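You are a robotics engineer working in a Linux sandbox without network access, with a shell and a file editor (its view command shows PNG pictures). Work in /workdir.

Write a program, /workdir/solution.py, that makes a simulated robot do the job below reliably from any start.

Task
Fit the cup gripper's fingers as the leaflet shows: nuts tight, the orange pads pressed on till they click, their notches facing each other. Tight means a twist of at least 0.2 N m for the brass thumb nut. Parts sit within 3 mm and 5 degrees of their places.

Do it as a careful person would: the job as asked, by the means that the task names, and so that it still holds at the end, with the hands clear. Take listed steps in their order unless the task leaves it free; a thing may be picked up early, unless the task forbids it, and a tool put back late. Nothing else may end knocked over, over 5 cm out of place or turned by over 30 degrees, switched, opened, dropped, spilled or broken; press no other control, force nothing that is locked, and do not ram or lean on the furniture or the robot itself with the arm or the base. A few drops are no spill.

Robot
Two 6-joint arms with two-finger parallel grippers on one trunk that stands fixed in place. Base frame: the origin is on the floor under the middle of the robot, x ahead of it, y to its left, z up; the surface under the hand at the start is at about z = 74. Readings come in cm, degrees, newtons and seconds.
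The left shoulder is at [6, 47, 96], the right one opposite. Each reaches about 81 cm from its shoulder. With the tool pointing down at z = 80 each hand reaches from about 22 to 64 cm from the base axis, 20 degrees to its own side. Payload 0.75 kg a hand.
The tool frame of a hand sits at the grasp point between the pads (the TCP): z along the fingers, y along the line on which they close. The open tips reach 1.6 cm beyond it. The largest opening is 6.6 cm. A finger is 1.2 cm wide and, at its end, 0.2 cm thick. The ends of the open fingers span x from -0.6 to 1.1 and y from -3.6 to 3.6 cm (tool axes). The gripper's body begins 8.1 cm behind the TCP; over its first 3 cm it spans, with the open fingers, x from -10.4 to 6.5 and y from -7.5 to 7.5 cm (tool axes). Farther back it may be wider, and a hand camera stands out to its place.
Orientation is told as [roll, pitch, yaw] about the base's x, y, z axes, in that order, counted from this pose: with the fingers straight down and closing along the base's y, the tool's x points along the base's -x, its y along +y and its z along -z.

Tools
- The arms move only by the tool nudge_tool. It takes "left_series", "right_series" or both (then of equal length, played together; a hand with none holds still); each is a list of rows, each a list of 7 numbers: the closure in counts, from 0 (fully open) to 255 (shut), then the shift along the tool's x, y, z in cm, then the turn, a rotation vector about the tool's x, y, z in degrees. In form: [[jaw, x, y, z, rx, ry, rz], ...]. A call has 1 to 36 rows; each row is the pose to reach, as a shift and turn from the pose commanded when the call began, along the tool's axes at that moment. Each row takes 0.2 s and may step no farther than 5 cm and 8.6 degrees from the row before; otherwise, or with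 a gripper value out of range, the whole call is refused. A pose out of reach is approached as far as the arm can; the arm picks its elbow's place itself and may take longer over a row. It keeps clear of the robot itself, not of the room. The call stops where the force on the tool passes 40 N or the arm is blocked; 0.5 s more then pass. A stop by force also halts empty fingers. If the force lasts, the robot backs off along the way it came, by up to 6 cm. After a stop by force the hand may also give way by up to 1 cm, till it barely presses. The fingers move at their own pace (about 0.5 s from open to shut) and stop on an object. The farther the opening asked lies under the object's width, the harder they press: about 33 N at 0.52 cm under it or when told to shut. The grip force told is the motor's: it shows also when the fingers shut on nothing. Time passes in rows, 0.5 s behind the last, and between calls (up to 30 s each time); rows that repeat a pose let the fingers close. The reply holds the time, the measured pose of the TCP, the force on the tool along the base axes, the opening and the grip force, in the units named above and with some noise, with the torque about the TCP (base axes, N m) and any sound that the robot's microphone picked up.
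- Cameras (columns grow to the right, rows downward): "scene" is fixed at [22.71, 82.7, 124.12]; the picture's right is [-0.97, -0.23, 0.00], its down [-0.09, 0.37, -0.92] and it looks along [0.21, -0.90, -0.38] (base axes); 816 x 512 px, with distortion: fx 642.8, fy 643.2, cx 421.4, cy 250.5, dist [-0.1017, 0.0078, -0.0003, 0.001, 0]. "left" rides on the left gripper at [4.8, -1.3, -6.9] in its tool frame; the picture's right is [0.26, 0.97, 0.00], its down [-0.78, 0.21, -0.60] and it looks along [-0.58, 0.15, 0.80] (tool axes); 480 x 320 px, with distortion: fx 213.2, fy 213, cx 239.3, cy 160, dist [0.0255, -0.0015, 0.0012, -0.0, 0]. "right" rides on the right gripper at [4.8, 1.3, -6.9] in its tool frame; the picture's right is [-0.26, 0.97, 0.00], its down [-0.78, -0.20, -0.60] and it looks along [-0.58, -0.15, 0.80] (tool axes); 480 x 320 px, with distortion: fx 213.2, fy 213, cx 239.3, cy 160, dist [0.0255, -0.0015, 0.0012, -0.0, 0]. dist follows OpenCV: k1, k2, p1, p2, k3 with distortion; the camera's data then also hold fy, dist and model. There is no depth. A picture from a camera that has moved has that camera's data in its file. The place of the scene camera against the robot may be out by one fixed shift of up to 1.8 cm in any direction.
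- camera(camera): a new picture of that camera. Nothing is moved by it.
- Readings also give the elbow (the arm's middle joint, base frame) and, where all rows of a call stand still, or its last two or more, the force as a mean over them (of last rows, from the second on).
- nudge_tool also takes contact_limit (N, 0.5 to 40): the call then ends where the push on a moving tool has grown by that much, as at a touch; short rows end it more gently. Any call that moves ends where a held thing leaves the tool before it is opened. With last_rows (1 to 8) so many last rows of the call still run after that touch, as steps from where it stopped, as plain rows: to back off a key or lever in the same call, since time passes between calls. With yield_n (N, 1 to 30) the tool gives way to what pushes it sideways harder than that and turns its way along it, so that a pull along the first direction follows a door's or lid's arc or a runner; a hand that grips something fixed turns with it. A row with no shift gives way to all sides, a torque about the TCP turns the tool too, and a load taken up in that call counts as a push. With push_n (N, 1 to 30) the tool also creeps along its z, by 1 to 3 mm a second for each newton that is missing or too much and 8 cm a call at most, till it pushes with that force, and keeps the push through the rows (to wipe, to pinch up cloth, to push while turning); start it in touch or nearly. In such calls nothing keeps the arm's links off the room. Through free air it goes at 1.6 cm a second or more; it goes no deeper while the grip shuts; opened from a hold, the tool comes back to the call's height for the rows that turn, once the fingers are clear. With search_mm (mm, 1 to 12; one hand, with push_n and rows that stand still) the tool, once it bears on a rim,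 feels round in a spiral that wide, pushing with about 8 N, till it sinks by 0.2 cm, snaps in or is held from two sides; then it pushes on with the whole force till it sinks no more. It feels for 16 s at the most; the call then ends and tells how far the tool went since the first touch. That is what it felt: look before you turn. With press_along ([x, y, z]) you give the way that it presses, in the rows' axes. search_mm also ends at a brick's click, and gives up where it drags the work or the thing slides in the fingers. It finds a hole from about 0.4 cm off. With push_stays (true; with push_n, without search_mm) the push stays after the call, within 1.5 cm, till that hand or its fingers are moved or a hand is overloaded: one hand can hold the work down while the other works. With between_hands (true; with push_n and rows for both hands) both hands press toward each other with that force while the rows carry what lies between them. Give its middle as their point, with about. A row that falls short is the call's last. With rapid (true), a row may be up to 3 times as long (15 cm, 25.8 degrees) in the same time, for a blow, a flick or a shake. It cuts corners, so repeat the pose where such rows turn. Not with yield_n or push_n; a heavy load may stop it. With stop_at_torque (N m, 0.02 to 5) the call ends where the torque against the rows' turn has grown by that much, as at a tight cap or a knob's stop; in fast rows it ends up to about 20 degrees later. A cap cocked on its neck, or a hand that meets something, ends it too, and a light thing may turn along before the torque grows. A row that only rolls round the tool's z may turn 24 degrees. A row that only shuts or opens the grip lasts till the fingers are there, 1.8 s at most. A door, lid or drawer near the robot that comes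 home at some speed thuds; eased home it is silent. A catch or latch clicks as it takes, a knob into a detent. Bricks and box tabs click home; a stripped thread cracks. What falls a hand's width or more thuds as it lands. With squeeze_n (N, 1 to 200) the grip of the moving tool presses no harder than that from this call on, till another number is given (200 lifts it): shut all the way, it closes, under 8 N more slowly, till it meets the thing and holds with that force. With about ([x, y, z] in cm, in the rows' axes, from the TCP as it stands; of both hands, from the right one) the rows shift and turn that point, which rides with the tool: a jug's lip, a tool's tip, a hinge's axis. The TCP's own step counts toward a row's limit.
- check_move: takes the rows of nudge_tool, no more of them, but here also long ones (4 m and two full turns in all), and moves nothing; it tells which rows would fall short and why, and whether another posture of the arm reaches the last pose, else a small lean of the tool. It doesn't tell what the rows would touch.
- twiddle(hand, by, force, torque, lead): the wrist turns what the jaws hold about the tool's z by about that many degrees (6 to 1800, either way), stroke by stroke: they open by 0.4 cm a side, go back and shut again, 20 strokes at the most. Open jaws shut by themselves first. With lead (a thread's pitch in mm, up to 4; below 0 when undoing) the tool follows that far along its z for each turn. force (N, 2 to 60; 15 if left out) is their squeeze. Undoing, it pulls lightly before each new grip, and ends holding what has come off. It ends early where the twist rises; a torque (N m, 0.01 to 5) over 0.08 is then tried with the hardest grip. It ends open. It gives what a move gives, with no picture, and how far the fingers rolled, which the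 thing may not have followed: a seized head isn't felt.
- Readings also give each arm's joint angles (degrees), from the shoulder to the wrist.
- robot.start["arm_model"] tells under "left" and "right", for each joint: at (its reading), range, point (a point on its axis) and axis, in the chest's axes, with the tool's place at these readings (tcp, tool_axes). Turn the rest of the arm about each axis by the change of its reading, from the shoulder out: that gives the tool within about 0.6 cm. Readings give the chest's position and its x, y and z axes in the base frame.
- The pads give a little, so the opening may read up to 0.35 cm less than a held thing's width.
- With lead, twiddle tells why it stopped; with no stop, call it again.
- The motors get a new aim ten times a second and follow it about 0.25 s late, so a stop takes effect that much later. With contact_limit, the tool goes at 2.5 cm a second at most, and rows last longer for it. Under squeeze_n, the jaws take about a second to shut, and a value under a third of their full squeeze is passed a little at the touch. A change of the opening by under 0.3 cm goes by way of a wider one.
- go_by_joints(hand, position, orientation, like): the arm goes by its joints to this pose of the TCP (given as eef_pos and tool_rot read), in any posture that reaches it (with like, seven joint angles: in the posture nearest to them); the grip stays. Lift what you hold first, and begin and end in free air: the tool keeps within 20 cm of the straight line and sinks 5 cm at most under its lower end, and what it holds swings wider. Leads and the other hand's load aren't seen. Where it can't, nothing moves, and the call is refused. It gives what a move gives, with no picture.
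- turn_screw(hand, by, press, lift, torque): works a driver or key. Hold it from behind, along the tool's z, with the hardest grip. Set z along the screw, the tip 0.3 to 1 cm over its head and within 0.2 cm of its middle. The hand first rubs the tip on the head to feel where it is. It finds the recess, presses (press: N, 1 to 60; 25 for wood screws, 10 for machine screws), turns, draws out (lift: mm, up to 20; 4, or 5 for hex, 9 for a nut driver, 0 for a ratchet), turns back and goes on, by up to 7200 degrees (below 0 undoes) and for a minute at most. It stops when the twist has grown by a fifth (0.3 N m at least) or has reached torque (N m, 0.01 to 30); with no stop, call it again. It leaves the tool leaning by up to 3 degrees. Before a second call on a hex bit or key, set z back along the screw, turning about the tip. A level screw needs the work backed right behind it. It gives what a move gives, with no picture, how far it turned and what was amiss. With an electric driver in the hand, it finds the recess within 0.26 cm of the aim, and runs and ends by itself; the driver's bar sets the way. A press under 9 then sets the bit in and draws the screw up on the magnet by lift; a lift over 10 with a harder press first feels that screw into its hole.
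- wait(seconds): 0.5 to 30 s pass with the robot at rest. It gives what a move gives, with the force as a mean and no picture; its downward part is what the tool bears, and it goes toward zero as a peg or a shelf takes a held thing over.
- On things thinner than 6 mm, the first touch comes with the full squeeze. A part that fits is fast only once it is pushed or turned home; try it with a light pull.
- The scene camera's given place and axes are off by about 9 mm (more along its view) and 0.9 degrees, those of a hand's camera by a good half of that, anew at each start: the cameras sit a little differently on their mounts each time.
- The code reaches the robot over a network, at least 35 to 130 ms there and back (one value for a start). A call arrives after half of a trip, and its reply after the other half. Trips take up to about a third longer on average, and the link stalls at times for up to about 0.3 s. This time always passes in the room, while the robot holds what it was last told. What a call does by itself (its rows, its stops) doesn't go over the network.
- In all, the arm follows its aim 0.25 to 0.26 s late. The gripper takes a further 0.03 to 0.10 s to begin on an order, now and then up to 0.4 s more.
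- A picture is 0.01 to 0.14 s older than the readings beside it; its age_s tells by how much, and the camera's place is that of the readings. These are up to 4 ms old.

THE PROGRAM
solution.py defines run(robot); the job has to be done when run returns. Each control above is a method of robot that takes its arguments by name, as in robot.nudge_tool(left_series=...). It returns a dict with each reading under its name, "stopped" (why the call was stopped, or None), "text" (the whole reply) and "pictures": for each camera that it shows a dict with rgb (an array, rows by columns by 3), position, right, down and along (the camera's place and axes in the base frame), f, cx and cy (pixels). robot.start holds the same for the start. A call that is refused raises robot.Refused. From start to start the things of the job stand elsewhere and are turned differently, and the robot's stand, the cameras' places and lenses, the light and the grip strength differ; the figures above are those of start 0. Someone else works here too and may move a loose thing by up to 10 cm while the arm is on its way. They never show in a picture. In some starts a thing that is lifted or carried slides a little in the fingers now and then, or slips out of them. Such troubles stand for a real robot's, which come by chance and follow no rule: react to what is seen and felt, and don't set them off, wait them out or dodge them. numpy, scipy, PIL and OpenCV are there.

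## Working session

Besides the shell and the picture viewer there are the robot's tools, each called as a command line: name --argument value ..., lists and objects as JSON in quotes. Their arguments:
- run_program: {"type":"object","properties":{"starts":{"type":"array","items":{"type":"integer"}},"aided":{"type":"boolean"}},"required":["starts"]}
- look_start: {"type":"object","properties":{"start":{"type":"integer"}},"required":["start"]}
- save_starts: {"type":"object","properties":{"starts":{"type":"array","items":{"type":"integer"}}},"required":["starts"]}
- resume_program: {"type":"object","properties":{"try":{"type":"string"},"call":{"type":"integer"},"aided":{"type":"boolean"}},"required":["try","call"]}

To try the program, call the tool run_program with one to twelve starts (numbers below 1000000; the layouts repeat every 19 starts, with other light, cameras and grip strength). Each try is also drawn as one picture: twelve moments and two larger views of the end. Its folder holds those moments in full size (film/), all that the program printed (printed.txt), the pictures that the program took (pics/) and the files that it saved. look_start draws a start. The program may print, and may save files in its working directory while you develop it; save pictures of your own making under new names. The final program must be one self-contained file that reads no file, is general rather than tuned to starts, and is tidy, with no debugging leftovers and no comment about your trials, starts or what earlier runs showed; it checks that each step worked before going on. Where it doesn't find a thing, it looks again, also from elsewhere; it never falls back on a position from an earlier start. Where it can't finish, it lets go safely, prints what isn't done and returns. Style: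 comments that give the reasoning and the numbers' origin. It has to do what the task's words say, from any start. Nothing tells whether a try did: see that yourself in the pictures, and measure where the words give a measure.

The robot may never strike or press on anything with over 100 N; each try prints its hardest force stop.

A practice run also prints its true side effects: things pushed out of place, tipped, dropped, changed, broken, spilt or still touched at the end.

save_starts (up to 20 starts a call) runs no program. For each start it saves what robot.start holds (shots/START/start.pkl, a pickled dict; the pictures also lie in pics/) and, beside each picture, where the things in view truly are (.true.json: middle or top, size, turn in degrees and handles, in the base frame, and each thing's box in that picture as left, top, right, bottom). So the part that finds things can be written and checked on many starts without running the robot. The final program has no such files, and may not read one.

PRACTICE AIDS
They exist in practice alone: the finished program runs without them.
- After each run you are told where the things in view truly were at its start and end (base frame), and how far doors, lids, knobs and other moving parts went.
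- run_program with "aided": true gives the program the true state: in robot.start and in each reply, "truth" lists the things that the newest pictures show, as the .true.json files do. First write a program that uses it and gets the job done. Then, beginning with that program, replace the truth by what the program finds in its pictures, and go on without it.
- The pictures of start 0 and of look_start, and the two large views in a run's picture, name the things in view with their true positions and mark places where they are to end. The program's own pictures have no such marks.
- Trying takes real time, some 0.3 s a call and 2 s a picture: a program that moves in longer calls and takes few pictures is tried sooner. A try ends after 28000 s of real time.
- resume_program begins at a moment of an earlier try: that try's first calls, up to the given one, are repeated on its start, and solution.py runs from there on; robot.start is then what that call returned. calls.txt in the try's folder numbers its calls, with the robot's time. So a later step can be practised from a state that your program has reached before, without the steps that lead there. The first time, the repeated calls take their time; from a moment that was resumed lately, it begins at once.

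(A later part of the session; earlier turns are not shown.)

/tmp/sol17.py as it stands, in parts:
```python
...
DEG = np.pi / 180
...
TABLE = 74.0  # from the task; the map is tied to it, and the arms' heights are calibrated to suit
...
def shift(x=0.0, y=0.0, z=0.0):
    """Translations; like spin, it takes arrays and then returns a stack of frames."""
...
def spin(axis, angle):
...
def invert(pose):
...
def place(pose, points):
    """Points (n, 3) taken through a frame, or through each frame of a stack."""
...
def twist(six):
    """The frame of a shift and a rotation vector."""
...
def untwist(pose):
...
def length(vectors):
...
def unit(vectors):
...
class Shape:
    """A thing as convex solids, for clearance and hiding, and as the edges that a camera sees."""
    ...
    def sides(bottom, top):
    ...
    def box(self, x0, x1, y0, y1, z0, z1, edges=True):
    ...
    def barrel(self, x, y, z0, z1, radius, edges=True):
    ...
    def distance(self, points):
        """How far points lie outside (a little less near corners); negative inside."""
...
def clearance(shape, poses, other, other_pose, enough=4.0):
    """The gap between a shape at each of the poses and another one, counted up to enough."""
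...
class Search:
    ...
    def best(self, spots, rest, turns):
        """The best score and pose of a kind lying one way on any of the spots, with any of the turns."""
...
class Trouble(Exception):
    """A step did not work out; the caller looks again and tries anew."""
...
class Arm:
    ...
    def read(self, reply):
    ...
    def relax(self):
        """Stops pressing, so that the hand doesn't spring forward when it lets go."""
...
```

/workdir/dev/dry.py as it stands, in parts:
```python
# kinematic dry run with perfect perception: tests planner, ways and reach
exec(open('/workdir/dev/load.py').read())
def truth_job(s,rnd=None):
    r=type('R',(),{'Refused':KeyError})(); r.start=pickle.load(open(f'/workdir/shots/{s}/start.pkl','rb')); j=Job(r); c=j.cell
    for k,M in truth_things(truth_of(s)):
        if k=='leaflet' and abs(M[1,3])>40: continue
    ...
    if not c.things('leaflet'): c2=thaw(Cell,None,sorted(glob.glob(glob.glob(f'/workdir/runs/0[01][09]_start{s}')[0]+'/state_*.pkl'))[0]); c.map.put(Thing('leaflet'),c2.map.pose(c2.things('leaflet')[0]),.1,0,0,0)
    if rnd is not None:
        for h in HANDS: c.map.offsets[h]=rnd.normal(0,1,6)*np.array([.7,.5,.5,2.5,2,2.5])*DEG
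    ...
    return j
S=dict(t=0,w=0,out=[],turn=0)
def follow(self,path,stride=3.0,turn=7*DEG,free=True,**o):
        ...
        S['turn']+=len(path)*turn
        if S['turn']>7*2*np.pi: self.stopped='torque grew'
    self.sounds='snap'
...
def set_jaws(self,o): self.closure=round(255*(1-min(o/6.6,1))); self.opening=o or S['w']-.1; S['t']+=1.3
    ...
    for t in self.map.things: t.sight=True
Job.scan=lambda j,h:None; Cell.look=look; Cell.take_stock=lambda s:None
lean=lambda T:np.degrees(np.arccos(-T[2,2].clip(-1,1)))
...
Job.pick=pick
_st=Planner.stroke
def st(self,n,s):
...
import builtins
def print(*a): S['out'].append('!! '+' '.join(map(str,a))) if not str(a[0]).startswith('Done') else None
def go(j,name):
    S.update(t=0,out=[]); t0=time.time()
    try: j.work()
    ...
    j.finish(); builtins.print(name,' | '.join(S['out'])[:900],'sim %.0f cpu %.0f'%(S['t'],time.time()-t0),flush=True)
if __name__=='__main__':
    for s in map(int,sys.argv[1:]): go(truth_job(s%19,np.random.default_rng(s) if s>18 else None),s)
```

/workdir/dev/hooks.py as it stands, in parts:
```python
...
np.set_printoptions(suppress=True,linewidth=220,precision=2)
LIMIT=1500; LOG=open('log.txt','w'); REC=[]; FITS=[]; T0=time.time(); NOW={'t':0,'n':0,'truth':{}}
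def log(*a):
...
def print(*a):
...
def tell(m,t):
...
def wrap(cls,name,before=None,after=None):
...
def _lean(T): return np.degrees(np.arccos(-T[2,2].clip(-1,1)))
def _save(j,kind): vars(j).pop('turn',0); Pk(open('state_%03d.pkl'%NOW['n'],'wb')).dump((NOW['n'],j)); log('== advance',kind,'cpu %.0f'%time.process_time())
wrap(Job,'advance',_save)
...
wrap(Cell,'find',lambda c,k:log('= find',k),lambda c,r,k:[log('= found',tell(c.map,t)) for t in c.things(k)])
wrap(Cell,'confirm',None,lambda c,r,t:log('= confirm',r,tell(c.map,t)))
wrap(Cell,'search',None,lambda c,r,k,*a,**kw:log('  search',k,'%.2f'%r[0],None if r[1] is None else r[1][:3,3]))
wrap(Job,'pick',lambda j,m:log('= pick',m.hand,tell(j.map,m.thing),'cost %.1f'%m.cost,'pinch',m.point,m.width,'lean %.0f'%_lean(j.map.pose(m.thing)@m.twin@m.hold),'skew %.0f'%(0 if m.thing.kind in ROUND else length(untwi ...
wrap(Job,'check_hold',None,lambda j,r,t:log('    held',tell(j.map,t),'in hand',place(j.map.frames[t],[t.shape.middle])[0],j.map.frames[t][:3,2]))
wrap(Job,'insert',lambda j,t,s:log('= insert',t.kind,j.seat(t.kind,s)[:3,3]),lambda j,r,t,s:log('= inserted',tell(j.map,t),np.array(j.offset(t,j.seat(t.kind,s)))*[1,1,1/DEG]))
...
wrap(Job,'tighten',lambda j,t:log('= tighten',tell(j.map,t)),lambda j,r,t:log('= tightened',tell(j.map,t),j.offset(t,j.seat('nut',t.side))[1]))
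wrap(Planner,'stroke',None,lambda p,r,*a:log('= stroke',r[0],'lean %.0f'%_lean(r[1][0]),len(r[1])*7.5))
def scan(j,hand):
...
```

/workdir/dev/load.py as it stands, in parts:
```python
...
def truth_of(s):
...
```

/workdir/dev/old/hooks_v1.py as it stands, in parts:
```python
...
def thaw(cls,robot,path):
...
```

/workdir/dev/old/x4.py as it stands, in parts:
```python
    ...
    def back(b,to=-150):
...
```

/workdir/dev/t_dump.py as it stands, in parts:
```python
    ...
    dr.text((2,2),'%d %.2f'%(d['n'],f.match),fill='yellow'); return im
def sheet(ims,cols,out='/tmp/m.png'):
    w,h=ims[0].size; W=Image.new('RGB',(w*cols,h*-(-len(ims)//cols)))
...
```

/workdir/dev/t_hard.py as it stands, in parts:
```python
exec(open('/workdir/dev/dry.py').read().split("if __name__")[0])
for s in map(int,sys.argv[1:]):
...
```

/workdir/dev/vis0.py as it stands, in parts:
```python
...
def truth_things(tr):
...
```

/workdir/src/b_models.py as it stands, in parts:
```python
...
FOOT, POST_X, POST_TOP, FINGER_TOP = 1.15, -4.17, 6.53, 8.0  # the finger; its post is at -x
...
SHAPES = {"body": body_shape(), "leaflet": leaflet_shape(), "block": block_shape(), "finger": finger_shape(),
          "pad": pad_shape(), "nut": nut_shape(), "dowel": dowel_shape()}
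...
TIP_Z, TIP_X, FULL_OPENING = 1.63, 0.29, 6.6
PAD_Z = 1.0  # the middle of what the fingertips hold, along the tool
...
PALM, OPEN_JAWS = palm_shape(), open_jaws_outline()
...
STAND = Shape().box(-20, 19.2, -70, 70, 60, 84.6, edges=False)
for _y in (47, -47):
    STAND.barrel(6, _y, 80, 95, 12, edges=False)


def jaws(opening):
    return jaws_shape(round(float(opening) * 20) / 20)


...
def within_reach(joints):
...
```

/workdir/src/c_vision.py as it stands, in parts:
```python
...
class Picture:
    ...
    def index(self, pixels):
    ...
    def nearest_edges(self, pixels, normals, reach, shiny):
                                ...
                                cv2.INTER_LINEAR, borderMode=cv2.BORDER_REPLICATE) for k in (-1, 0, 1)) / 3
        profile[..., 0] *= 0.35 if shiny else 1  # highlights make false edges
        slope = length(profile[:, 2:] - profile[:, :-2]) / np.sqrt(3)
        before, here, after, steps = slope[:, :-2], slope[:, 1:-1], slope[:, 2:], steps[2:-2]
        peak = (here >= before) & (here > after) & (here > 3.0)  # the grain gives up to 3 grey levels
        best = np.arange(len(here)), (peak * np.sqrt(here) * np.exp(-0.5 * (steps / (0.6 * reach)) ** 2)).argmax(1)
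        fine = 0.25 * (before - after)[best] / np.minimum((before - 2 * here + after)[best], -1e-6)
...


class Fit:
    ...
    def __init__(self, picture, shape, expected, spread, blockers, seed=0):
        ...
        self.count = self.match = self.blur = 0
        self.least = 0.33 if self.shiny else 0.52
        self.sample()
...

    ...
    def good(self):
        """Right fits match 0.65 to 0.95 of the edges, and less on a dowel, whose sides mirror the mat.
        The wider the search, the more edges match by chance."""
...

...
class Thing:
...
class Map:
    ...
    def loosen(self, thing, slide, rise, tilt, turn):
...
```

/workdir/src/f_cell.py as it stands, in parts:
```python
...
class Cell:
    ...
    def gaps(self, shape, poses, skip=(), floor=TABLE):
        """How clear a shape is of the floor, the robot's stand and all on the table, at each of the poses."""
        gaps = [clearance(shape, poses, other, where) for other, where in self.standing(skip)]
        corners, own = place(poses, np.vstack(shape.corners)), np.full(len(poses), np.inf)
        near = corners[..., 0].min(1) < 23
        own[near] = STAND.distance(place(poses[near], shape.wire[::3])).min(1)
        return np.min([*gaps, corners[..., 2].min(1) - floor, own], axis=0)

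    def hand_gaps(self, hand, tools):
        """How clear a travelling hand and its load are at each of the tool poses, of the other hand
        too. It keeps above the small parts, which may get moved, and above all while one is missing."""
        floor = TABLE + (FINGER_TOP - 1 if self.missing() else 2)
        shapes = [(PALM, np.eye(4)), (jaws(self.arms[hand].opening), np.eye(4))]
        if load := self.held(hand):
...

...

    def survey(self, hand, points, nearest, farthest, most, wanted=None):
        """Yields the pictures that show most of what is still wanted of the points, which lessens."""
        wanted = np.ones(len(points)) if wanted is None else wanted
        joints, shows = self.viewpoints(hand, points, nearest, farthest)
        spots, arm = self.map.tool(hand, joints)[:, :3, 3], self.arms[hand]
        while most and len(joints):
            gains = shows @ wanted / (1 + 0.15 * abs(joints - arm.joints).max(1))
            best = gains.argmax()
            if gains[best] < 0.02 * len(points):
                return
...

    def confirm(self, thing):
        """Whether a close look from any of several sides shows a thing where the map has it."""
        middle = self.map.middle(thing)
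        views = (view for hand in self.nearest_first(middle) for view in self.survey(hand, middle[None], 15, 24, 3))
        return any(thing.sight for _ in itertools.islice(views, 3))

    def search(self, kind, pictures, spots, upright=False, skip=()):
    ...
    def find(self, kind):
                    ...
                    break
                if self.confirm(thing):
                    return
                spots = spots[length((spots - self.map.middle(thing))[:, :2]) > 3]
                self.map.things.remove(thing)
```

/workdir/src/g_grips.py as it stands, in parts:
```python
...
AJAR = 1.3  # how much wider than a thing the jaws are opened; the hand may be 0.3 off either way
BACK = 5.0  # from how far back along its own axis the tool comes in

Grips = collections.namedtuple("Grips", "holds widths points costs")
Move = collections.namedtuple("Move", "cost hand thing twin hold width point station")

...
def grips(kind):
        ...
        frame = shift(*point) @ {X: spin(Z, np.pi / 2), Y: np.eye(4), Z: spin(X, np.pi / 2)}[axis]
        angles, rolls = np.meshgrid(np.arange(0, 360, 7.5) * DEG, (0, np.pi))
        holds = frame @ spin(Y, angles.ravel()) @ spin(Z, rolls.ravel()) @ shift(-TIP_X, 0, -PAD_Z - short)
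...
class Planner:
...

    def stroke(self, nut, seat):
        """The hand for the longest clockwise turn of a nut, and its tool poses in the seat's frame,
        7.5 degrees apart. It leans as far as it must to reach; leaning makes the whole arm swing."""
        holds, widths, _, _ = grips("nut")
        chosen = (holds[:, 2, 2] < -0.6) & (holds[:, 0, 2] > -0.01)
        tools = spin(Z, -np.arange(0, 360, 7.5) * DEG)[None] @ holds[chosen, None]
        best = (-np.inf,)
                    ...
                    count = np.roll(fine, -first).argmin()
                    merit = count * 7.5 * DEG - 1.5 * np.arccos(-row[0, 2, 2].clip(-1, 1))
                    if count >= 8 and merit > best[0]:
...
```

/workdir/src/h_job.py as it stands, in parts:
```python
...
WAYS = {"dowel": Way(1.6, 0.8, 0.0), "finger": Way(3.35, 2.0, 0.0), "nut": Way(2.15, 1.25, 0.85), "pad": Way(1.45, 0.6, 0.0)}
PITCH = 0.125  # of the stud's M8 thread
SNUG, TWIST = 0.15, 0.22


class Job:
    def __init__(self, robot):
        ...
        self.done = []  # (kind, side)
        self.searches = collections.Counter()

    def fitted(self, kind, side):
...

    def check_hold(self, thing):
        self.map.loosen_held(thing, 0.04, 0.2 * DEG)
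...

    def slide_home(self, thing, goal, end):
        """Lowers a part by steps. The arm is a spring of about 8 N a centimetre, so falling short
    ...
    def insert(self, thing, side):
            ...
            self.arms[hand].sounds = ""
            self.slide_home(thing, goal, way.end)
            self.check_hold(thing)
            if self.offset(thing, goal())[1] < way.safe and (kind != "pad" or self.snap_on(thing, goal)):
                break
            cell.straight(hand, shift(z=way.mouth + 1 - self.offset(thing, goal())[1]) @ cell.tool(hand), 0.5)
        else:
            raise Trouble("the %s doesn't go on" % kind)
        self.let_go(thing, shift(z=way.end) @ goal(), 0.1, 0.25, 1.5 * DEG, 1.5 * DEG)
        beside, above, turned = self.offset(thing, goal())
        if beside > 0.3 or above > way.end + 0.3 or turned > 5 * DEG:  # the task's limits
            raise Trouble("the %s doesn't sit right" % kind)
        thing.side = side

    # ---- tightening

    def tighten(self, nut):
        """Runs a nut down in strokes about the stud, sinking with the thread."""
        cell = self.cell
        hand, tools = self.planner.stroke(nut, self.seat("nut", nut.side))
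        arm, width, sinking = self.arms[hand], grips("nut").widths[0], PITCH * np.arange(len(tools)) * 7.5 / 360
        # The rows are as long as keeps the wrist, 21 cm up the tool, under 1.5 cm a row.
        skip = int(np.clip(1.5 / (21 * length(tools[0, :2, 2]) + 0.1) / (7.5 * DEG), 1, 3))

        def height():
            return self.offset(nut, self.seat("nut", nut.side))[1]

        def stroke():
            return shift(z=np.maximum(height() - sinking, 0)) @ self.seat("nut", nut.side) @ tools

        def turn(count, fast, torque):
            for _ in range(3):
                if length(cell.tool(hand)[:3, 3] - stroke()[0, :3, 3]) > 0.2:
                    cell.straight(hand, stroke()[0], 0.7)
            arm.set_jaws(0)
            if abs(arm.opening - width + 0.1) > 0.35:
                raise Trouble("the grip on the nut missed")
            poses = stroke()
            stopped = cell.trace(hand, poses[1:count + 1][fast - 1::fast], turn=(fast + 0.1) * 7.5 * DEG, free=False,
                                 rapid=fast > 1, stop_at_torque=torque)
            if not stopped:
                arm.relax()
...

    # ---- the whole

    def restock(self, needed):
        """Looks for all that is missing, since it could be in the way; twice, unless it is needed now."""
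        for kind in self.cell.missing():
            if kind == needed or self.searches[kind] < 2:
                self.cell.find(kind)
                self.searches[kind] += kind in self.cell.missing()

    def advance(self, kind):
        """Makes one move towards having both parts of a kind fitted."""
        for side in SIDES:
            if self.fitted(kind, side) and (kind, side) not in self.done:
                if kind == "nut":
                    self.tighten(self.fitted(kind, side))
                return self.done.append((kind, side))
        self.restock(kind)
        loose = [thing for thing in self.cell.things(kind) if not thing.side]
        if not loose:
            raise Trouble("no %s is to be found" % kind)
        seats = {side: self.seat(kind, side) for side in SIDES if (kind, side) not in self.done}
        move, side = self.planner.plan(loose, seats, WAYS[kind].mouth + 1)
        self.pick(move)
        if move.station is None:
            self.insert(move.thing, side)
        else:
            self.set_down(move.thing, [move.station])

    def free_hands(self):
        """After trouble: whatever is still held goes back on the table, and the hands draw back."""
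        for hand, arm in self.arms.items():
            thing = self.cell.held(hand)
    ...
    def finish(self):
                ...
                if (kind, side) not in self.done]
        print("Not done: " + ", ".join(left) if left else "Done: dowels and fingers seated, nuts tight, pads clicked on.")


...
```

```bash
cd /workdir; python3 - <<'E'
import re
def sub(f,a,b,n=1):
    s=open(f).read(); assert s.count(a)>=1,(f,a); open(f,'w').write(s.replace(a,b) if n==0 else s.replace(a,b,n))
V='src/c_vision.py'
sub(V,'''        profile[..., 0] *= 0.35 if shiny else 1  # highlights make false edges
        slope = length(profile[:, 2:] - profile[:, :-2]) / np.sqrt(3)
        before, here, after, steps = slope[:, :-2], slope[:, 1:-1], slope[:, 2:], steps[2:-2]
        peak = (here >= before) & (here > after) & (here > 3.0)  # the grain gives up to 3 grey levels
''','''        change = (profile[:, 2:] - profile[:, :-2]) / np.sqrt(3)
        slope = length(change * (0.35 if shiny else 1, 1, 1))  # highlights make false edges, so colour counts more
        before, here, after, steps = slope[:, :-2], slope[:, 1:-1], slope[:, 2:], steps[2:-2]
        peak = (here >= before) & (here > after) & (length(change[:, 1:-1]) > 2)  # the grain gives up to 2 grey levels
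''')
sub(V,"self.least = 0.33 if self.shiny else 0.52","self.least = 0.46 if self.shiny else 0.53")
sub(V,"Right fits match 0.65 to 0.95 of the edges, and less on a dowel, whose sides mirror the mat.","Right fits match 0.65 to 0.95 of the edges, or less on a dowel, whose sides mirror the table.")
M='src/b_models.py'
sub(M,'''    STAND.barrel(6, _y, 80, 95, 12, edges=False)
''','''    STAND.barrel(6, _y, 80, 95, 12, edges=False)
# The room of the benches to either side, in the body's frame: trays and loose parts, leaflet, work.
NEIGHBOURS = Shape()
for _y, (_x, _near, _top) in itertools.product((1, -1), ((-40, 47, 8), (6, 52, 27), (-40, 70, 25))):
    NEIGHBOURS.box(_x, 40, _y * _near, _y * 120, -10, _top, edges=False)
''')
C='src/f_cell.py'
sub(C,'''        """How clear a shape is of the floor, the robot's stand and all on the table, at each of the poses."""
        gaps = [clearance(shape, poses, other, where) for other, where in self.standing(skip)]
        corners, own = place(poses, np.vstack(shape.corners)), np.full(len(poses), np.inf)
        near = corners[..., 0].min(1) < 23
        own[near] = STAND.distance(place(poses[near], shape.wire[::3])).min(1)
        return np.min([*gaps, corners[..., 2].min(1) - floor, own], axis=0)
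''','''        """How clear a shape is of the floor and of all that stands about, at each of the poses."""
        gaps = [clearance(shape, poses, other, where) for other, where in self.standing(skip)]
        gaps.append(place(poses, np.vstack(shape.corners))[..., 2].min(1) - floor)
        for room, where in ((STAND, np.eye(4)), (NEIGHBOURS, shift(*self.map.pose(self.body)[:3, 3]))):
            between = invert(where) @ poses
            gaps.append(room.distance(place(between, [shape.middle]))[:, 0] - shape.radius)
            near = gaps[-1] < 4
            gaps[-1][near] = room.distance(place(between[near], shape.wire[::3])).min(1)
        return np.min(gaps, axis=0)
''')
sub(C,'''        too. It keeps above the small parts, which may get moved, and above all while one is missing."""
        floor = TABLE + (FINGER_TOP - 1 if self.missing() else 2)
''','''        too. It keeps above the height of all loose parts, since they may get moved."""
        tall = sum(bool(finger.side) for finger in self.things("finger")) < 2
        floor = TABLE + (FINGER_TOP - 1 if tall else 2)
''')
sub(C,'''    def survey(self, hand, points, nearest, farthest, most, wanted=None):
        """Yields the pictures that show most of what is still wanted of the points, which lessens."""
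        wanted = np.ones(len(points)) if wanted is None else wanted
        joints, shows = self.viewpoints(hand, points, nearest, farthest)
        spots, arm = self.map.tool(hand, joints)[:, :3, 3], self.arms[hand]
''','''    def survey(self, hand, points, nearest, farthest, most, wanted=None):
        """Yields the pictures that show most of what is still wanted of the points, which lessens.
        A single point is looked at from the side, which tells its height."""
        wanted = np.ones(len(points)) if wanted is None else wanted
        joints, shows = self.viewpoints(hand, points, nearest, farthest)
        spots, arm = (self.map.tool(hand, joints) @ self.map.frames[hand, "mount"])[:, :3, 3], self.arms[hand]
        if len(points) == 1:
            shows *= np.minimum(length(unit(spots - points)[:, :2]), 0.7)[:, None] + 0.1
''')
sub(C,'''    def confirm(self, thing):
        """Whether a close look from any of several sides shows a thing where the map has it."""
        middle = self.map.middle(thing)
        views = (view for hand in self.nearest_first(middle) for view in self.survey(hand, middle[None], 15, 24, 3))
        return any(thing.sight for _ in itertools.islice(views, 3))
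''','''    def confirm(self, thing, times=1):
        """Whether close looks from several sides show a thing where the map has it, so many times."""
        middle = self.map.middle(thing)
        views = (view for hand in self.nearest_first(middle) for view in self.survey(hand, middle[None], 15, 24, 4))
        return times in itertools.accumulate(bool(thing.sight) for _ in itertools.islice(views, times + 2))
''')
sub(C,'''                if self.confirm(thing):
                    return
''','''                if self.confirm(thing, 2):
                    return
''')
E
cat > /tmp/job_tail.py <<'E'
E
python3 - <<'E'
s=open('/workdir/src/h_job.py').read()
a=s.index('    def check_hold(self, thing):'); b=s.index('    def slide_home(')
s=s[:a]+'''    def still_held(self, thing):
        """Finds a part in the fingers anew, since it may have slid."""
        self.map.loosen_held(thing, 0.04, 0.2 * DEG)
        self.cell.look(thing.holder)
        return thing.sight is not False

    def check_hold(self, thing):
        if not self.still_held(thing):
            self.map.loosen_held(thing, 0.6, 20 * DEG)
            if not self.still_held(thing):
                raise Trouble("the %s is not in the fingers as it was" % thing.kind)

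    # ---- setting down

    def aim(self, thing, pose, height):
        return shift(z=height) @ pose @ invert(self.map.frames[thing])

    def retreat(self, hand):
        self.cell.straight(hand, shift(z=1.0) @ self.cell.tool(hand) @ shift(z=-BACK))

    def let_go(self, thing, pose, *looseness):
        hand, arm = thing.holder, self.arms[thing.holder]
        arm.relax()
        arm.set_jaws(arm.opening + AJAR)
        self.map.put(thing, pose, *looseness)
        self.retreat(hand)
        self.sight(hand, thing)

    def set_down(self, thing, stations):
        """Lowers a thing until the table bears it, at the best of the stations."""
        poses = np.vstack([pose @ twins(thing.kind, pose) for pose in stations])
        hand, pose = thing.holder, poses[self.planner.best_pose(thing, poses, 2.5)]
        self.cell.go(hand, self.aim(thing, pose, 2.0) @ shift(z=-3))
        self.still_held(thing)
        self.cell.straight(hand, self.aim(thing, pose, 0.7))
        self.cell.straight(hand, self.aim(thing, pose, -0.45), 0.25, free=False)
        self.let_go(thing, pose, 0.25, 0.03, 0.3 * DEG, 3 * DEG)

'''+s[b:]
a=s.index('''            self.slide_home(thing, goal, way.end)'''); b=s.index('    # ---- the whole')
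s=s[:a]+'''            self.slide_home(thing, goal, way.end)
            self.still_held(thing)
            height = self.offset(thing, goal())[1]
            if height < way.safe and (kind != "pad" or self.snap_on(thing, goal)):
                break
            cell.straight(hand, shift(z=way.mouth + 1 - height) @ cell.tool(hand), 0.5)
        else:
            raise Trouble("the %s doesn't go on" % kind)
        # What was carried all the way down stays there; what is let go higher up has to be seen to drop.
        down = kind == "pad" or height < way.end + 0.3
        self.let_go(thing, shift(z=way.end) @ goal(), 0.07, 0.05, 0.7 * DEG, 1 * DEG)
        if not (down and self.sits(thing, side) or self.inspect(thing, side) or kind == "pad"):
            raise Trouble("the %s doesn't sit right" % kind)
        thing.side = side

    def sits(self, thing, side, height=None):
        """Whether the map has a part within the task's limits of its seat."""
        beside, above, turned = self.offset(thing, self.seat(thing.kind, side))
        return beside < 0.3 and above < (WAYS[thing.kind].end if height is None else height) + 0.3 and turned < 5 * DEG

    def inspect(self, thing, side, height=None):
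        """Measures a part on its seat afresh, from two sides."""
        self.map.loosen(thing, 0.1, 0.4, 1.5 * DEG, 1.5 * DEG)
        return self.cell.confirm(thing, 2) and self.sits(thing, side, height)

    # ---- tightening

    def stroke(self, nut, hand, tools, torque, fast):
        """Grips a nut, turns it through the tool poses while sinking with the thread, lets go and
        turns back. Returns whether the twist grew by the torque, and how many turns were made."""
        cell, arm, width = self.cell, self.arms[hand], grips("nut").widths[0]
        turns = np.arange(len(tools)) * NOTCH / (2 * np.pi)
        # The rows are as long as keeps the wrist, 21 cm up the tool, under 1.5 cm a row.
        skip = int(np.clip(1.5 / (21 * length(tools[0, :2, 2]) + 0.1) / NOTCH, 1, 3))
        step = min(skip, 2) if fast else 1

        def height():
            return max(self.offset(nut, self.seat("nut", nut.side))[1], 0)

        def poses(sinking):
            return shift(z=np.maximum(height() - sinking, 0)) @ self.seat("nut", nut.side) @ tools

        for _ in range(3):
            if length(cell.tool(hand)[:3, 3] - poses(0)[0, :3, 3]) > 0.2:
                cell.straight(hand, poses(0)[0], 0.7)
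        arm.set_jaws(0)
        if abs(arm.opening - width + 0.1) > 0.35:
            raise Trouble("the grip on the nut missed")
        down = poses(PITCH * turns)
        stopped = cell.trace(hand, down[step::step], turn=(step + 0.1) * NOTCH, free=False, rapid=step > 1, stop_at_torque=torque)
        if not stopped:
            arm.relax()
        reached = length(untwist(invert(down) @ cell.tool(hand))[:, 3:]).argmin()
        arm.set_jaws(width + AJAR)
        self.map.frames[nut] = shift(z=-min(PITCH * turns[reached], height())) @ self.map.frames[nut]
        self.map.loosen(nut, 0.02, 0.1, 0, 0)
        cell.trace(hand, poses(0)[np.r_[reached:0:-skip, 0]], turn=(skip + 0.1) * NOTCH, rapid=skip > 1)
        cell.look(hand)
        return stopped, turns[reached]

    def tighten(self, nut):
        """Runs a nut down, pulls it up in short strokes, and then tries whether it bears the twist."""
        hand, tools = self.planner.strokes(nut, self.seat("nut", nut.side))
        short = tools[:6]  # jaws that slip round for longer would walk off the nut
        self.map.target = None
        self.cell.go(hand, self.map.pose(nut) @ invert(self.map.pose(nut)) @ self.seat("nut", nut.side)
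                     @ shift(z=max(self.offset(nut, self.seat("nut", nut.side))[1], 0)) @ tools[0] @ shift(z=-BACK))
        self.arms[hand].set_jaws(grips("nut").widths[0] + AJAR)
        self.cell.look(hand)
        for _ in range(3):
            stopped = False
            while not stopped and self.turns[nut.side] < THREAD_TURNS + 2:
                stopped, turns = self.stroke(nut, hand, tools, SNUG, fast=True)
                self.turns[nut.side] += max(turns, 0.1)
            for _ in range(4):
                self.stroke(nut, hand, short, 2 * TWIST, fast=False)
            if firm := any(self.stroke(nut, hand, short, TWIST, fast=False)[0] for _ in range(3)):
                break
        self.retreat(hand)
        self.sight(hand, nut)
        if not (self.sits(nut, nut.side, 0) or self.inspect(nut, nut.side, 0)):
            self.turns[nut.side] = 0
            raise Trouble("the nut is not down")
        if not firm:
            self.doubts.append("the jaws slip on a nut before they feel %g N m" % TWIST)

'''+s[b:]
s=s.replace('''self.map.pose(nut) @ invert(self.map.pose(nut)) @ self.seat("nut", nut.side)
                     @ shift(z=max(self.offset(nut, self.seat("nut", nut.side))[1], 0)) @ tools[0] @ shift(z=-BACK))''','''seat @ shift(z=self.offset(nut, seat)[1]) @ tools[0] @ shift(z=-BACK))''')
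s=s.replace('''        hand, tools = self.planner.strokes(nut, self.seat("nut", nut.side))
''','''        seat = self.seat("nut", nut.side)
        hand, tools = self.planner.swing(nut, seat)
''')
s=s.replace('''PITCH = 0.125  # of the stud's M8 thread
SNUG, TWIST = 0.15, 0.22
''','''PITCH, THREAD_TURNS = 0.125, 6  # the stud is M8, and its thread takes the nut down by 0.75
TWIST = 0.2  # N m, from the task
SNUG = 0.15  # N m; more than a running nut takes, and less than the jaws slip at
''')
s=s.replace('''        self.searches = collections.Counter()
''','''        self.doubts = []  # what could not be checked
        self.searches, self.turns = collections.Counter(), collections.Counter()
''')
a=s.index('    def restock('); b=s.index('        loose = [thing for')
s=s[:a]+'''    def restock(self, needed):
        """Looks for all that is missing, since it could be in the way; twice, unless it is needed now.
        A part that was lost over a seat may have dropped on to it."""
        for side in SIDES:
            if needed in self.cell.missing() and needed in self.cell.last_seen and (needed, side) not in self.done:
                seat, thing = shift(z=WAYS[needed].end) @ self.seat(needed, side), Thing(needed)
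                if length((self.cell.last_seen[needed] - place(seat, [thing.shape.middle])[0])[:2]) < 2:
                    self.map.put(thing, seat, 0.1, 0.4, 1.5 * DEG, 1.5 * DEG)
                    if not self.cell.confirm(thing, 2):
                        self.map.things.remove(thing)
        for kind in self.cell.missing():
            if kind == needed or self.searches[kind] < 2:
                self.cell.find(kind)
                self.searches[kind] += kind in self.cell.missing()

    def advance(self, kind):
        """Makes one move towards having both parts of a kind fitted."""
        self.restock(kind)
        for side in SIDES:
            if (kind, side) in self.done:
                continue
            for thing in self.cell.things(kind):
                if kind != "pad" and not self.fitted(kind, side) and self.sits(thing, side):  # a pad has to be pressed on
                    thing.side = side
            if self.fitted(kind, side):
                if kind == "nut":
                    self.tighten(self.fitted(kind, side))
                return self.done.append((kind, side))
'''+s[b:]
s=s.replace('''        print("Not done: " + ", ".join(left) if left else "Done: dowels and fingers seated, nuts tight, pads clicked on.")
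''','''        print("Not done: " + ", ".join(left) if left else "Done: dowels and fingers seated, nuts tightened, pads clicked on.")
        for doubt in self.doubts:
            print("Not sure:", doubt)
''')
open('/workdir/src/h_job.py','w').write(s)
g=open('/workdir/src/g_grips.py').read()
g=g.replace('def stroke(self, nut, seat):','def swing(self, nut, seat):').replace('7.5 degrees apart. It leans','a notch apart. It leans')
g=g.replace('tools = spin(Z, -np.arange(0, 360, 7.5) * DEG)[None]','tools = spin(Z, -TURN_ROUND)[None]').replace('merit = count * 7.5 * DEG','merit = count * NOTCH')
g=g.replace('np.meshgrid(np.arange(0, 360, 7.5) * DEG, (0, np.pi))','np.meshgrid(TURN_ROUND, (0, np.pi))')
g=g.replace('''BACK = 5.0  # from how far back along its own axis the tool comes in
''','''BACK = 5.0  # from how far back along its own axis the tool comes in
NOTCH = 7.5 * DEG  # the step between the grips that are tried
TURN_ROUND = np.arange(48) * NOTCH
''')
open('/workdir/src/g_grips.py','w').write(g)
h=open('/workdir/dev/hooks.py').read()
a=h.index("wrap(Planner,'stroke'"); b=h.index("DUMP=[]")
h=h[:a]+'''wrap(Planner,'swing',None,lambda p,r,*a:log('= swing',r[0],'lean %.0f'%_lean(r[1][0]),len(r[1])*7.5))
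wrap(Job,'stroke',None,lambda j,r,n,h,T,tq,fast:log('    stroke',tq,r[0],'%.0f deg'%(r[1]*360),[(t['centre'][2],t['yaw']) for t in NOW['truth'] or [] if 'nut' in t['name'] and length(j.map.middle(n)-t['centre'])<4]))
wrap(Job,'inspect',None,lambda j,r,t,s,*a:log('= inspect',r,tell(j.map,t),np.array(j.offset(t,j.seat(t.kind,s)))*[1,1,1/DEG]))
'''+h[b:]
h=h.replace("wrap(Job,'check_hold'","wrap(Job,'still_held'").replace("lambda c,r,t:log('= confirm'","lambda c,r,t,*a:log('= confirm'").replace("vars(j).pop('turn',0); ","").replace('LIMIT=1500','LIMIT=2200')
open('/workdir/dev/hooks.py','w').write(h)
d=open('/workdir/dev/dry.py').read()
d=d.replace('Planner.stroke','Planner.swing').replace('Job.scan=lambda j,h:None; ','').replace('7*2*np.pi','6*2*np.pi')
open('/workdir/dev/dry.py','w').write(d)
E
dev/build.sh dev/none.py; export OMP_NUM_THREADS=1 OPENBLAS_NUM_THREADS=1; (timeout 560 python3 dev/dry.py 0 1 3 4 5 6 7 8 9 > /tmp/d1.txt 2>&1 &  timeout 560 python3 dev/dry.py 10 11 12 13 14 15 16 17 18 > /tmp/d2.txt 2>&1; wait); cat /tmp/d1.txt /tmp/d2.txt | cut -c1-420
```

```text
1918 solution.py
0 d:l 0.5 15 | d:r 2.3 30v | f:l 1.8 37v | f:r 1.0 22v | n:r 5.4 23v> | n:l 0.7 8 | [l 15 135] | n:r 0.6 7 | [r 0 300] | p:l 7.2 15> | p:l 1.8 30v | !! Trying again, since no pad can be brought to its place | !! Trying again, since no pad can be brought to its place | !! Trying again, since no pad can be brought to its place | !! Trying again, since no pad can be brought to its place | !! Trying again, since no pad c
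Traceback (most recent call last):
  File "/workdir/dev/dry.py", line 44, in <module>
    for s in map(int,sys.argv[1:]): go(truth_job(s%19,np.random.default_rng(s) if s>18 else None),s)
                                       ~~~~~~~~~^^^^^^^^^^^^^^^^^^^^^^^^^^^^^^^^^^^^^^^^^^^^^^^^^
  File "/workdir/dev/dry.py", line 8, in truth_job
    if not c.things('leaflet'): c2=thaw(Cell,None,sorted(glob.glob(glob.glob(f'/workdir/runs/0[01][09]_start{s}')[0]+'/state_*.pkl'))[0]); c.map.put(Thing('leaflet'),c2.map.pose(c2.things('leaflet')[0]),.1,0,0,0)
                                   ~~~~^^^^^^^^^^^^^^^^^^^^^^^^^^^^^^^^^^^^^^^^^^^^^^^^^^^^^^^^^^^^^^^^^^^^^^^^^^^^^^^^^^^^^^^^^^^^^^^^^^
  File "<string>", line 2, in thaw
_pickle.UnpicklingError: A load persistent id instruction was encountered, but no persistent_load function was specified.
10 d:l 1.3 22v | d:r 3.1 30v | f:r 1.4 30v | f:r 0.7 15 | n:r 2.7 30v | [l 30 120] | n:r 0.4 0 | [r 0 300] | p:l 5.1 8v> | p:r 1.6 30v | p:r 0.8 15 sim 677 cpu 53
11 d:l 2.0 37v | !! Trying again, since no dowel can be brought to its place | !! Trying again, since no dowel can be brought to its place | !! Trying again, since no dowel can be brought to its place | !! Trying again, since no dowel can be brought to its place | !! Trying again, since no dowel can be brought to its place | !! Trying again, since no dowel can be brought to its place | !! Trying again, since no dowel
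12 d:l 5.0 30 | d:l 0.0 0 | f:r 0.8 22v | f:l 0.4 7v | n:r 0.5 0 | [r 0 300] | n:l 1.0 15v | [l 0 300] | p:r 1.5 22v | p:r 12.3 45v SKEW24 | !! Trying again, since no clear way for the right hand | p:r 2.3 38v sim 537 cpu 74
13 d:l 0.3 15 | d:r 0.6 7 | f:l 0.9 22v | f:r 0.5 15v | n:r 0.4 0 | [r 8 300] | n:l 1.4 22v | [l 0 300] | p:l 0.8 22v | p:r 1.2 15 sim 509 cpu 59
Traceback (most recent call last):
  File "/workdir/dev/dry.py", line 44, in <module>
    for s in map(int,sys.argv[1:]): go(truth_job(s%19,np.random.default_rng(s) if s>18 else None),s)
                                       ~~~~~~~~~^^^^^^^^^^^^^^^^^^^^^^^^^^^^^^^^^^^^^^^^^^^^^^^^^
  File "/workdir/dev/dry.py", line 8, in truth_job
    if not c.things('leaflet'): c2=thaw(Cell,None,sorted(glob.glob(glob.glob(f'/workdir/runs/0[01][09]_start{s}')[0]+'/state_*.pkl'))[0]); c.map.put(Thing('leaflet'),c2.map.pose(c2.things('leaflet')[0]),.1,0,0,0)
                                   ~~~~^^^^^^^^^^^^^^^^^^^^^^^^^^^^^^^^^^^^^^^^^^^^^^^^^^^^^^^^^^^^^^^^^^^^^^^^^^^^^^^^^^^^^^^^^^^^^^^^^^
  File "<string>", line 2, in thaw
_pickle.UnpicklingError: A load persistent id instruction was encountered, but no persistent_load function was specified.
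```

```bash
cd /workdir; cat dev/scat.py | head -20; cat > dev/mk_lay.py <<'E'
exec(open('/workdir/dev/load.py').read())
L={}
for s in range(19):
    th=[(k,M) for k,M in truth_things(truth_of(s)) if not (k=='leaflet' and abs(M[1,3])>40)]
    if not any(k=='leaflet' for k,M in th):
        d=[d for d in glob.glob(f'/workdir/runs/0*_start{s}') if d.split('/')[-1][:3] in ('009','010')][0]
        c2=thaw(Cell,None,sorted(glob.glob(d+'/state_*.pkl'))[0]); th.append(('leaflet',c2.map.pose(c2.things('leaflet')[0])))
    L[s]=th
pickle.dump(L,open('/workdir/dev/layouts.pkl','wb'))
E
python3 dev/mk_lay.py; python3 - <<'E'
d=open('/workdir/dev/dry.py').read()
a=d.index("    for k,M in truth_things"); b=d.index("    if rnd is not None")
d=d[:a]+"    for k,M in LAY[s]: c.map.put(c.body if k=='body' else Thing(k),M,.1,0,0,0)\n"+d[b:]
d=d.replace("def truth_job","LAY=pickle.load(open('/workdir/dev/layouts.pkl','rb'))\ndef truth_job")
d=d.replace("def print(*a): S['out'].append('!! '+' '.join(map(str,a))) if not str(a[0]).startswith('Done') else None","""def print(*a):
    if not str(a[0]).startswith('Done'): S['out'].append('!! '+' '.join(map(str,a[1:] or a)))
    if str(a[0]).startswith('Trying') and sum(o.startswith('!!') for o in S['out'])>2: raise Trouble('enough')""")
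open('/workdir/dev/dry.py','w').write(d)
E
cat > dev/top.py <<'E'
exec(open('/workdir/dev/load.py').read())
LAY=pickle.load(open('/workdir/dev/layouts.pkl','rb'))
COL=dict(body=(60,60,60),leaflet=(200,200,200),block=(150,150,150),finger=(200,80,0),pad=(0,120,255),nut=(0,180,180),dowel=(0,0,200))
def draw(things,title,k=6):
    im=np.full((60*k,90*k,3),255,np.uint8); P=lambda p:np.int32(np.c_[(45-p[:,1])*k,(80-p[:,0])*k])
    for x in range(20,81,10): cv2.line(im,*map(tuple,P(np.array([[x,-45],[x,45]]))),(235,235,235))
    for y in range(-40,41,10): cv2.line(im,*map(tuple,P(np.array([[20,y],[80,y]]))),(235,235,235))
    for kind,M in things:
        for c in SHAPES[kind].corners: cv2.polylines(im,[cv2.convexHull(P(place(M,c)))],True,COL[kind],1)
    cv2.putText(im,title,(5,15),0,.5,(0,0,0)); return im
if __name__=='__main__':
    ims=[draw(LAY[int(s)],s) for s in sys.argv[1:]]; ims+=[ims[0]*0]*(-len(ims)%3)
    cv2.imwrite('/tmp/m.png',np.vstack([np.hstack(ims[i:i+3]) for i in range(0,len(ims),3)]))
E
python3 dev/top.py 0 7 11 12 4 2; export OMP_NUM_THREADS=1 OPENBLAS_NUM_THREADS=1; (timeout 560 python3 dev/dry.py 1 3 4 5 6 7 8 > /tmp/d1.txt 2>&1 &  timeout 560 python3 dev/dry.py 9 14 15 16 17 18 2 > /tmp/d2.txt 2>&1; wait); cat /tmp/d1.txt /tmp/d2.txt | cut -c1-420
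```

```text
import cv2,numpy as np
def scat(x,y,c,x2=(),y2=(),title='',W=620,H=400):
    im=np.full((H,W,3),255,np.uint8); X=np.r_[x,x2]; Y=np.r_[y,y2]
    f=lambda a,b:(int(40+(a-X.min())/np.ptp(X)*(W-55)),int(H-25-(b-Y.min())/np.ptp(Y)*(H-50)))
    for k,(V,ax) in enumerate(((X,0),(Y,1))):
        st=10**np.floor(np.log10(np.ptp(V))); st/=5 if np.ptp(V)/st<2.5 else 2 if np.ptp(V)/st<6 else 1
        for v in np.arange(np.ceil(V.min()/st)*st,V.max(),st):
            p,q=(f(v,Y.min()),f(v,Y.max())) if ax==0 else (f(X.min(),v),f(X.max(),v))
            cv2.line(im,p,q,(220,220,220)); cv2.putText(im,'%g'%round(v,3),(p[0]-8,H-8) if ax==0 else (2,p[1]+4),0,.4,(0,0,0))
    col=cv2.applyColorMap(np.uint8(255*(c-np.min(c))/(np.ptp(c)+1e-9))[:,None],cv2.COLORMAP_JET)[:,0]
    for a,b,k in zip(x,y,col): cv2.circle(im,f(a,b),3,k.tolist(),-1)
    for a,b in zip(x2,y2): cv2.drawMarker(im,f(a,b),(0,0,0),0,6)
    cv2.putText(im,title+' col %.1f..%.1f'%(np.min(c),np.max(c)),(45,15),0,.5,(0,0,0)); return im
1 d:r 1.6 30v | d:l 0.0 0 | f:l 0.2 8 | f:r 4.5 15> | f:l 0.3 7 | n:l 2.3 15v | [r 30 105] | n:l 1.0 7 | [l 0 300] | p:r 3.9 0> | p:l 0.8 15 | p:l 0.4 0 sim 691 cpu 83
3 d:l 0.6 15 | d:r 0.5 15 | f:r 2.5 37v | f:r 1.0 22v | n:l 2.3 22v | [l 15 142] | n:r 0.6 7 | [r 0 300] | p:l 4.8 45v | p:r 1.6 22 sim 563 cpu 48
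4 d:l 1.2 22 | d:l 0.2 0 | f:l 1.8 30v | f:r 3.8 0> | f:l 0.6 7 | n:r 1.8 22 | [r 38 120] | n:l 0.4 0 | [l 0 300] | p:r 13.4 45v SKEW24 | p:l 1.2 7v sim 691 cpu 57
5 d:r 1.5 22 | d:r 0.6 15 | f:r 2.2 30v | f:r 2.2 7 | n:r 2.7 30v | [l 45 67] | n:r 0.7 7 | [r 0 300] | p:l 7.0 30v> | p:r 1.9 30v | p:r 0.9 22v sim 775 cpu 46
6 d:l 2.2 37v | d:l 0.8 15 | f:r 3.4 52v | f:l 1.5 30v | n:r 1.6 22v | [r 30 105] | n:l 3.3 38v | [l 15 120] | p:r 8.7 52 | p:l 5.8 37 sim 703 cpu 36
7 d:r 1.6 30v | d:l 1.0 22 | f:r 6.8 15> | f:r 2.9 45v | !! no finger can be brought to its place | !! no finger can be brought to its place | !! no finger can be brought to its place | !! enough | !! Not done: finger (left), nut (left), nut (right), pad (left), pad (right) sim 130 cpu 100
8 d:r 1.5 30v | d:l 1.5 22 | f:l 3.4 53v | f:l 1.4 30v | n:r 1.6 22v | [r 30 105] | n:r 7.3 30v> | n:l 1.7 15 | [l 23 127] | p:r 12.4 7v> | p:r 8.4 52 | p:l 3.1 37v sim 800 cpu 39
9 d:l 0.7 15 | d:r 0.3 15 | f:l 1.7 30v | f:r 2.3 38v | n:l 2.8 30v | [l 15 135] | n:r 0.6 7 | [r 0 300] | p:r 2.2 38v | p:l 4.7 8v> | p:r 1.3 22v sim 599 cpu 58
14 d:l 2.1 30v | d:r 0.3 15 | f:r 2.2 37v | f:r 1.3 23 | n:l 2.2 30v | [l 45 97] | n:r 0.6 7 | [r 8 157] | p:r 5.9 45 | p:r 2.2 30v sim 712 cpu 34
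15 d:l 0.7 15 | d:r 0.9 15v | f:l 1.7 30v | f:r 1.1 22v | n:r 6.7 38v> | n:l 0.7 8 | [l 15 135] | n:r 0.7 7 | [r 0 300] | p:l 1.8 30v | p:r 5.0 0> | p:r 1.3 22v sim 629 cpu 80
16 d:l 2.2 38v | d:l 0.8 22v | f:r 2.9 45v | f:l 1.7 22v | n:r 1.6 22v | [r 30 105] | n:r 6.2 22> | n:l 1.0 15 | [l 15 120] | p:r 12.0 8> | p:r 8.4 52 | p:l 2.2 37v sim 760 cpu 53
17 d:l 0.7 15 | d:r 1.4 30v | f:l 2.1 37v | f:r 0.3 0 | n:l 0.8 8 | [l 15 142] | n:r 0.8 15v | [r 0 300] | p:l 1.9 30v | p:r 0.8 22v sim 570 cpu 58
18 d:r 1.6 30v | d:l 0.8 15 | f:r 4.6 45v | f:l 2.1 22 | n:r 1.5 22v | [r 30 105] | n:r 5.4 15> | n:l 0.9 15 | [l 23 127] | p:l 10.2 53 | p:l 3.0 37v sim 775 cpu 51
2 d:l 5.0 30 | d:r 0.0 0 | f:r 1.1 30v | f:r 0.7 15 | n:r 1.8 15 | [r 8 300] | n:l 0.9 7 | [l 0 300] | p:l 1.6 22v | p:r 2.4 22v sim 497 cpu 67
```

View /tmp/m.png

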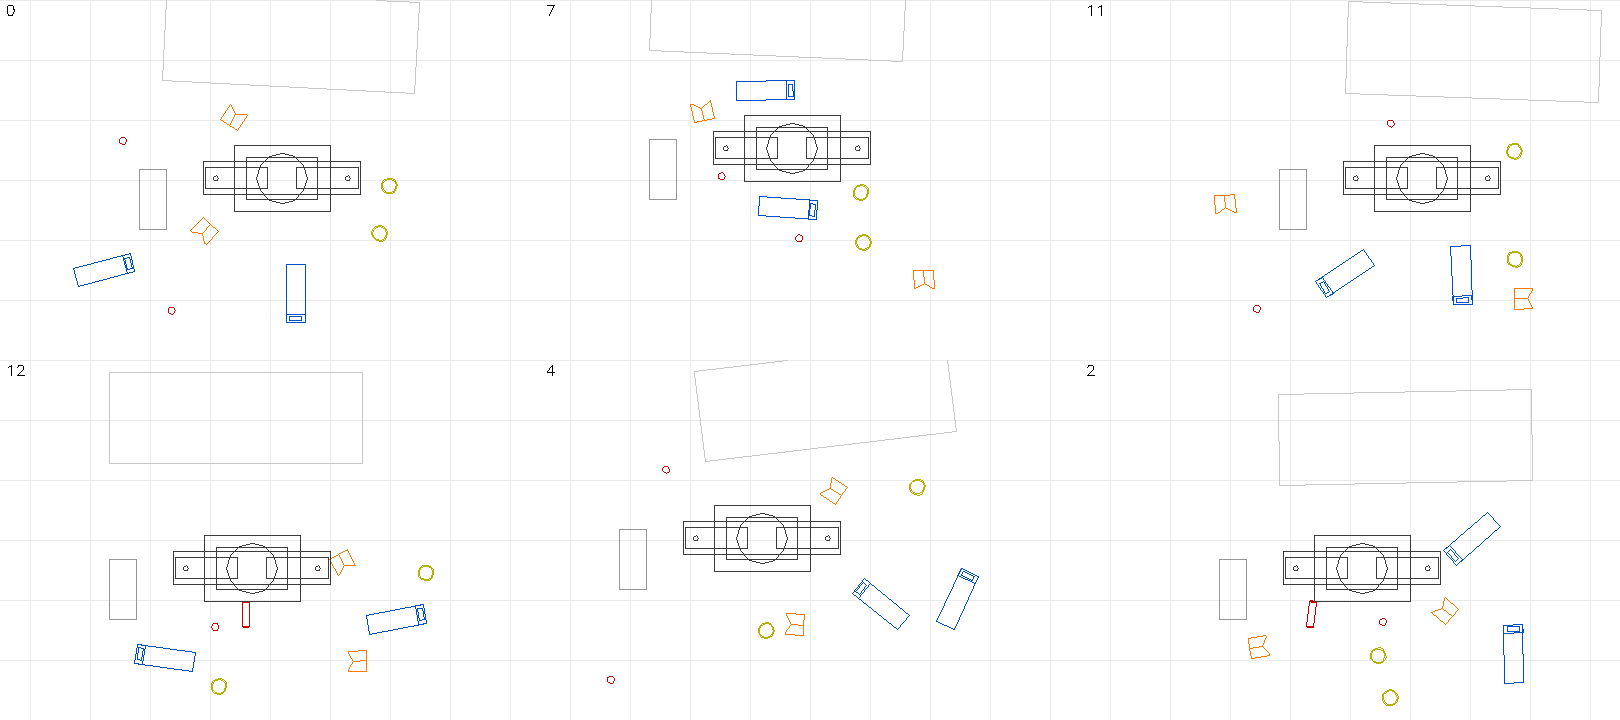

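```bash
cd /workdir; cat > dev/t_hard2.py <<'E'
exec(open('/workdir/dev/dry.py').read().split("if __name__")[0])
print=builtins.print
def fit_all(j,upto):
    for k in STEPS[:upto]:
        for t,side in zip(j.cell.things(k),SIDES): j.map.frames[t]=j.seat(k,side); t.side=side
rnd=np.random.default_rng(0)
P={'dowel':[((0,0,3.6),Y,1.2),((0,0,4.0),Y,1.2)],'pad':[((0.3,0,1.8),Y,3.4),((0.3,0,2.5),Y,3.4),((0.0,1.2,2.4),X,3.0)],
   'finger':[((POST_X,0,5.3),X,1.4),((POST_X,0,5.3),Y,3.2),((POST_X,0,7.2),X,.78),((POST_X,0,7.2),Y,2.0),((4,0,.95),Y,3.2)]}
for s,kind,upto in ((0,'pad',0),(0,'pad',3),(7,'finger',0),(7,'finger',1),(7,'pad',0),(7,'pad',3),(11,'dowel',0),(4,'pad',0),(4,'pad',3),(12,'pad',0),(12,'pad',3)):
    j=truth_job(s); c=j.cell; t=max(c.things(kind),key=lambda t:j.map.middle(t)[0])
    if s==7 and kind=='pad':
        f=max(c.things('finger'),key=lambda t:j.map.middle(t)[0]); j.map.frames[f]=shift(28,-20,74)
    fit_all(j,upto); pose=j.map.pose(t); out=[]
    for pt,ax,w in P[kind]:
        n=150000; T=hanging(rnd.uniform(-np.pi,np.pi,n),np.arccos(rnd.uniform(.25,1,n)),rnd.uniform(-np.pi,np.pi,n))
        T=shift(*place(pose,[pt])[0])@T@shift(-TIP_X,0,-PAD_Z)
        mis=np.degrees(np.arcsin(abs(T[:,2,1])) if kind=='dowel' else np.arccos(abs(T[:,:3,1]@pose[:3,ax]).clip(0,1))); k=mis<45; T,mis=T[k],mis[k]; best=(99,)
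        for h in HANDS:
            k=within_reach(j.map.joints(h,T)); A,m=T[k],mis[k]; o=np.argsort(m)[:3000]; A,m=A[o],m[o]
            if not len(A): continue
            k=c.gaps(PALM,A,[t])>.6; A,m=A[k],m[k]
            if not len(A): continue
            k=c.gaps(jaws(w+AJAR),A,[t],TABLE-.1)>.1; A,m=A[k],m[k]
            if len(A) and m[0]<best[0]: best=(m[0],h[0],lean(A[0]),np.degrees(np.arcsin(A[0,2,1])),len(A))
        out.append('%.0f %s lean%.0f tilt%.0f n%d'%best if len(best)>1 else '-')
    print(s,kind,upto,' | '.join(out),flush=True)
E
OMP_NUM_THREADS=1 python3 dev/t_hard2.py
```

```text
0 pad 0 - | - | -
0 pad 3 - | - | -
7 finger 0 - | - | - | - | -
7 finger 1 - | - | - | - | -
7 pad 0 9 l lean10 tilt9 n29 | 8 l lean7 tilt5 n31 | 0 l lean31 tilt-0 n703
7 pad 3 15 l lean13 tilt13 n9 | 12 l lean11 tilt11 n18 | 1 l lean35 tilt-0 n646
11 dowel 0 0 r lean31 tilt0 n13 | 0 r lean36 tilt-0 n29
4 pad 0 15 r lean54 tilt14 n70 | 15 r lean49 tilt10 n111 | 33 r lean34 tilt33 n70
4 pad 3 15 r lean43 tilt-12 n80 | 14 r lean57 tilt12 n116 | 33 r lean33 tilt30 n53
12 pad 0 15 r lean48 tilt-7 n5 | - | 1 r lean40 tilt0 n599
12 pad 3 8 r lean55 tilt-5 n31 | 5 r lean60 tilt-5 n37 | 1 r lean59 tilt-0 n552
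```

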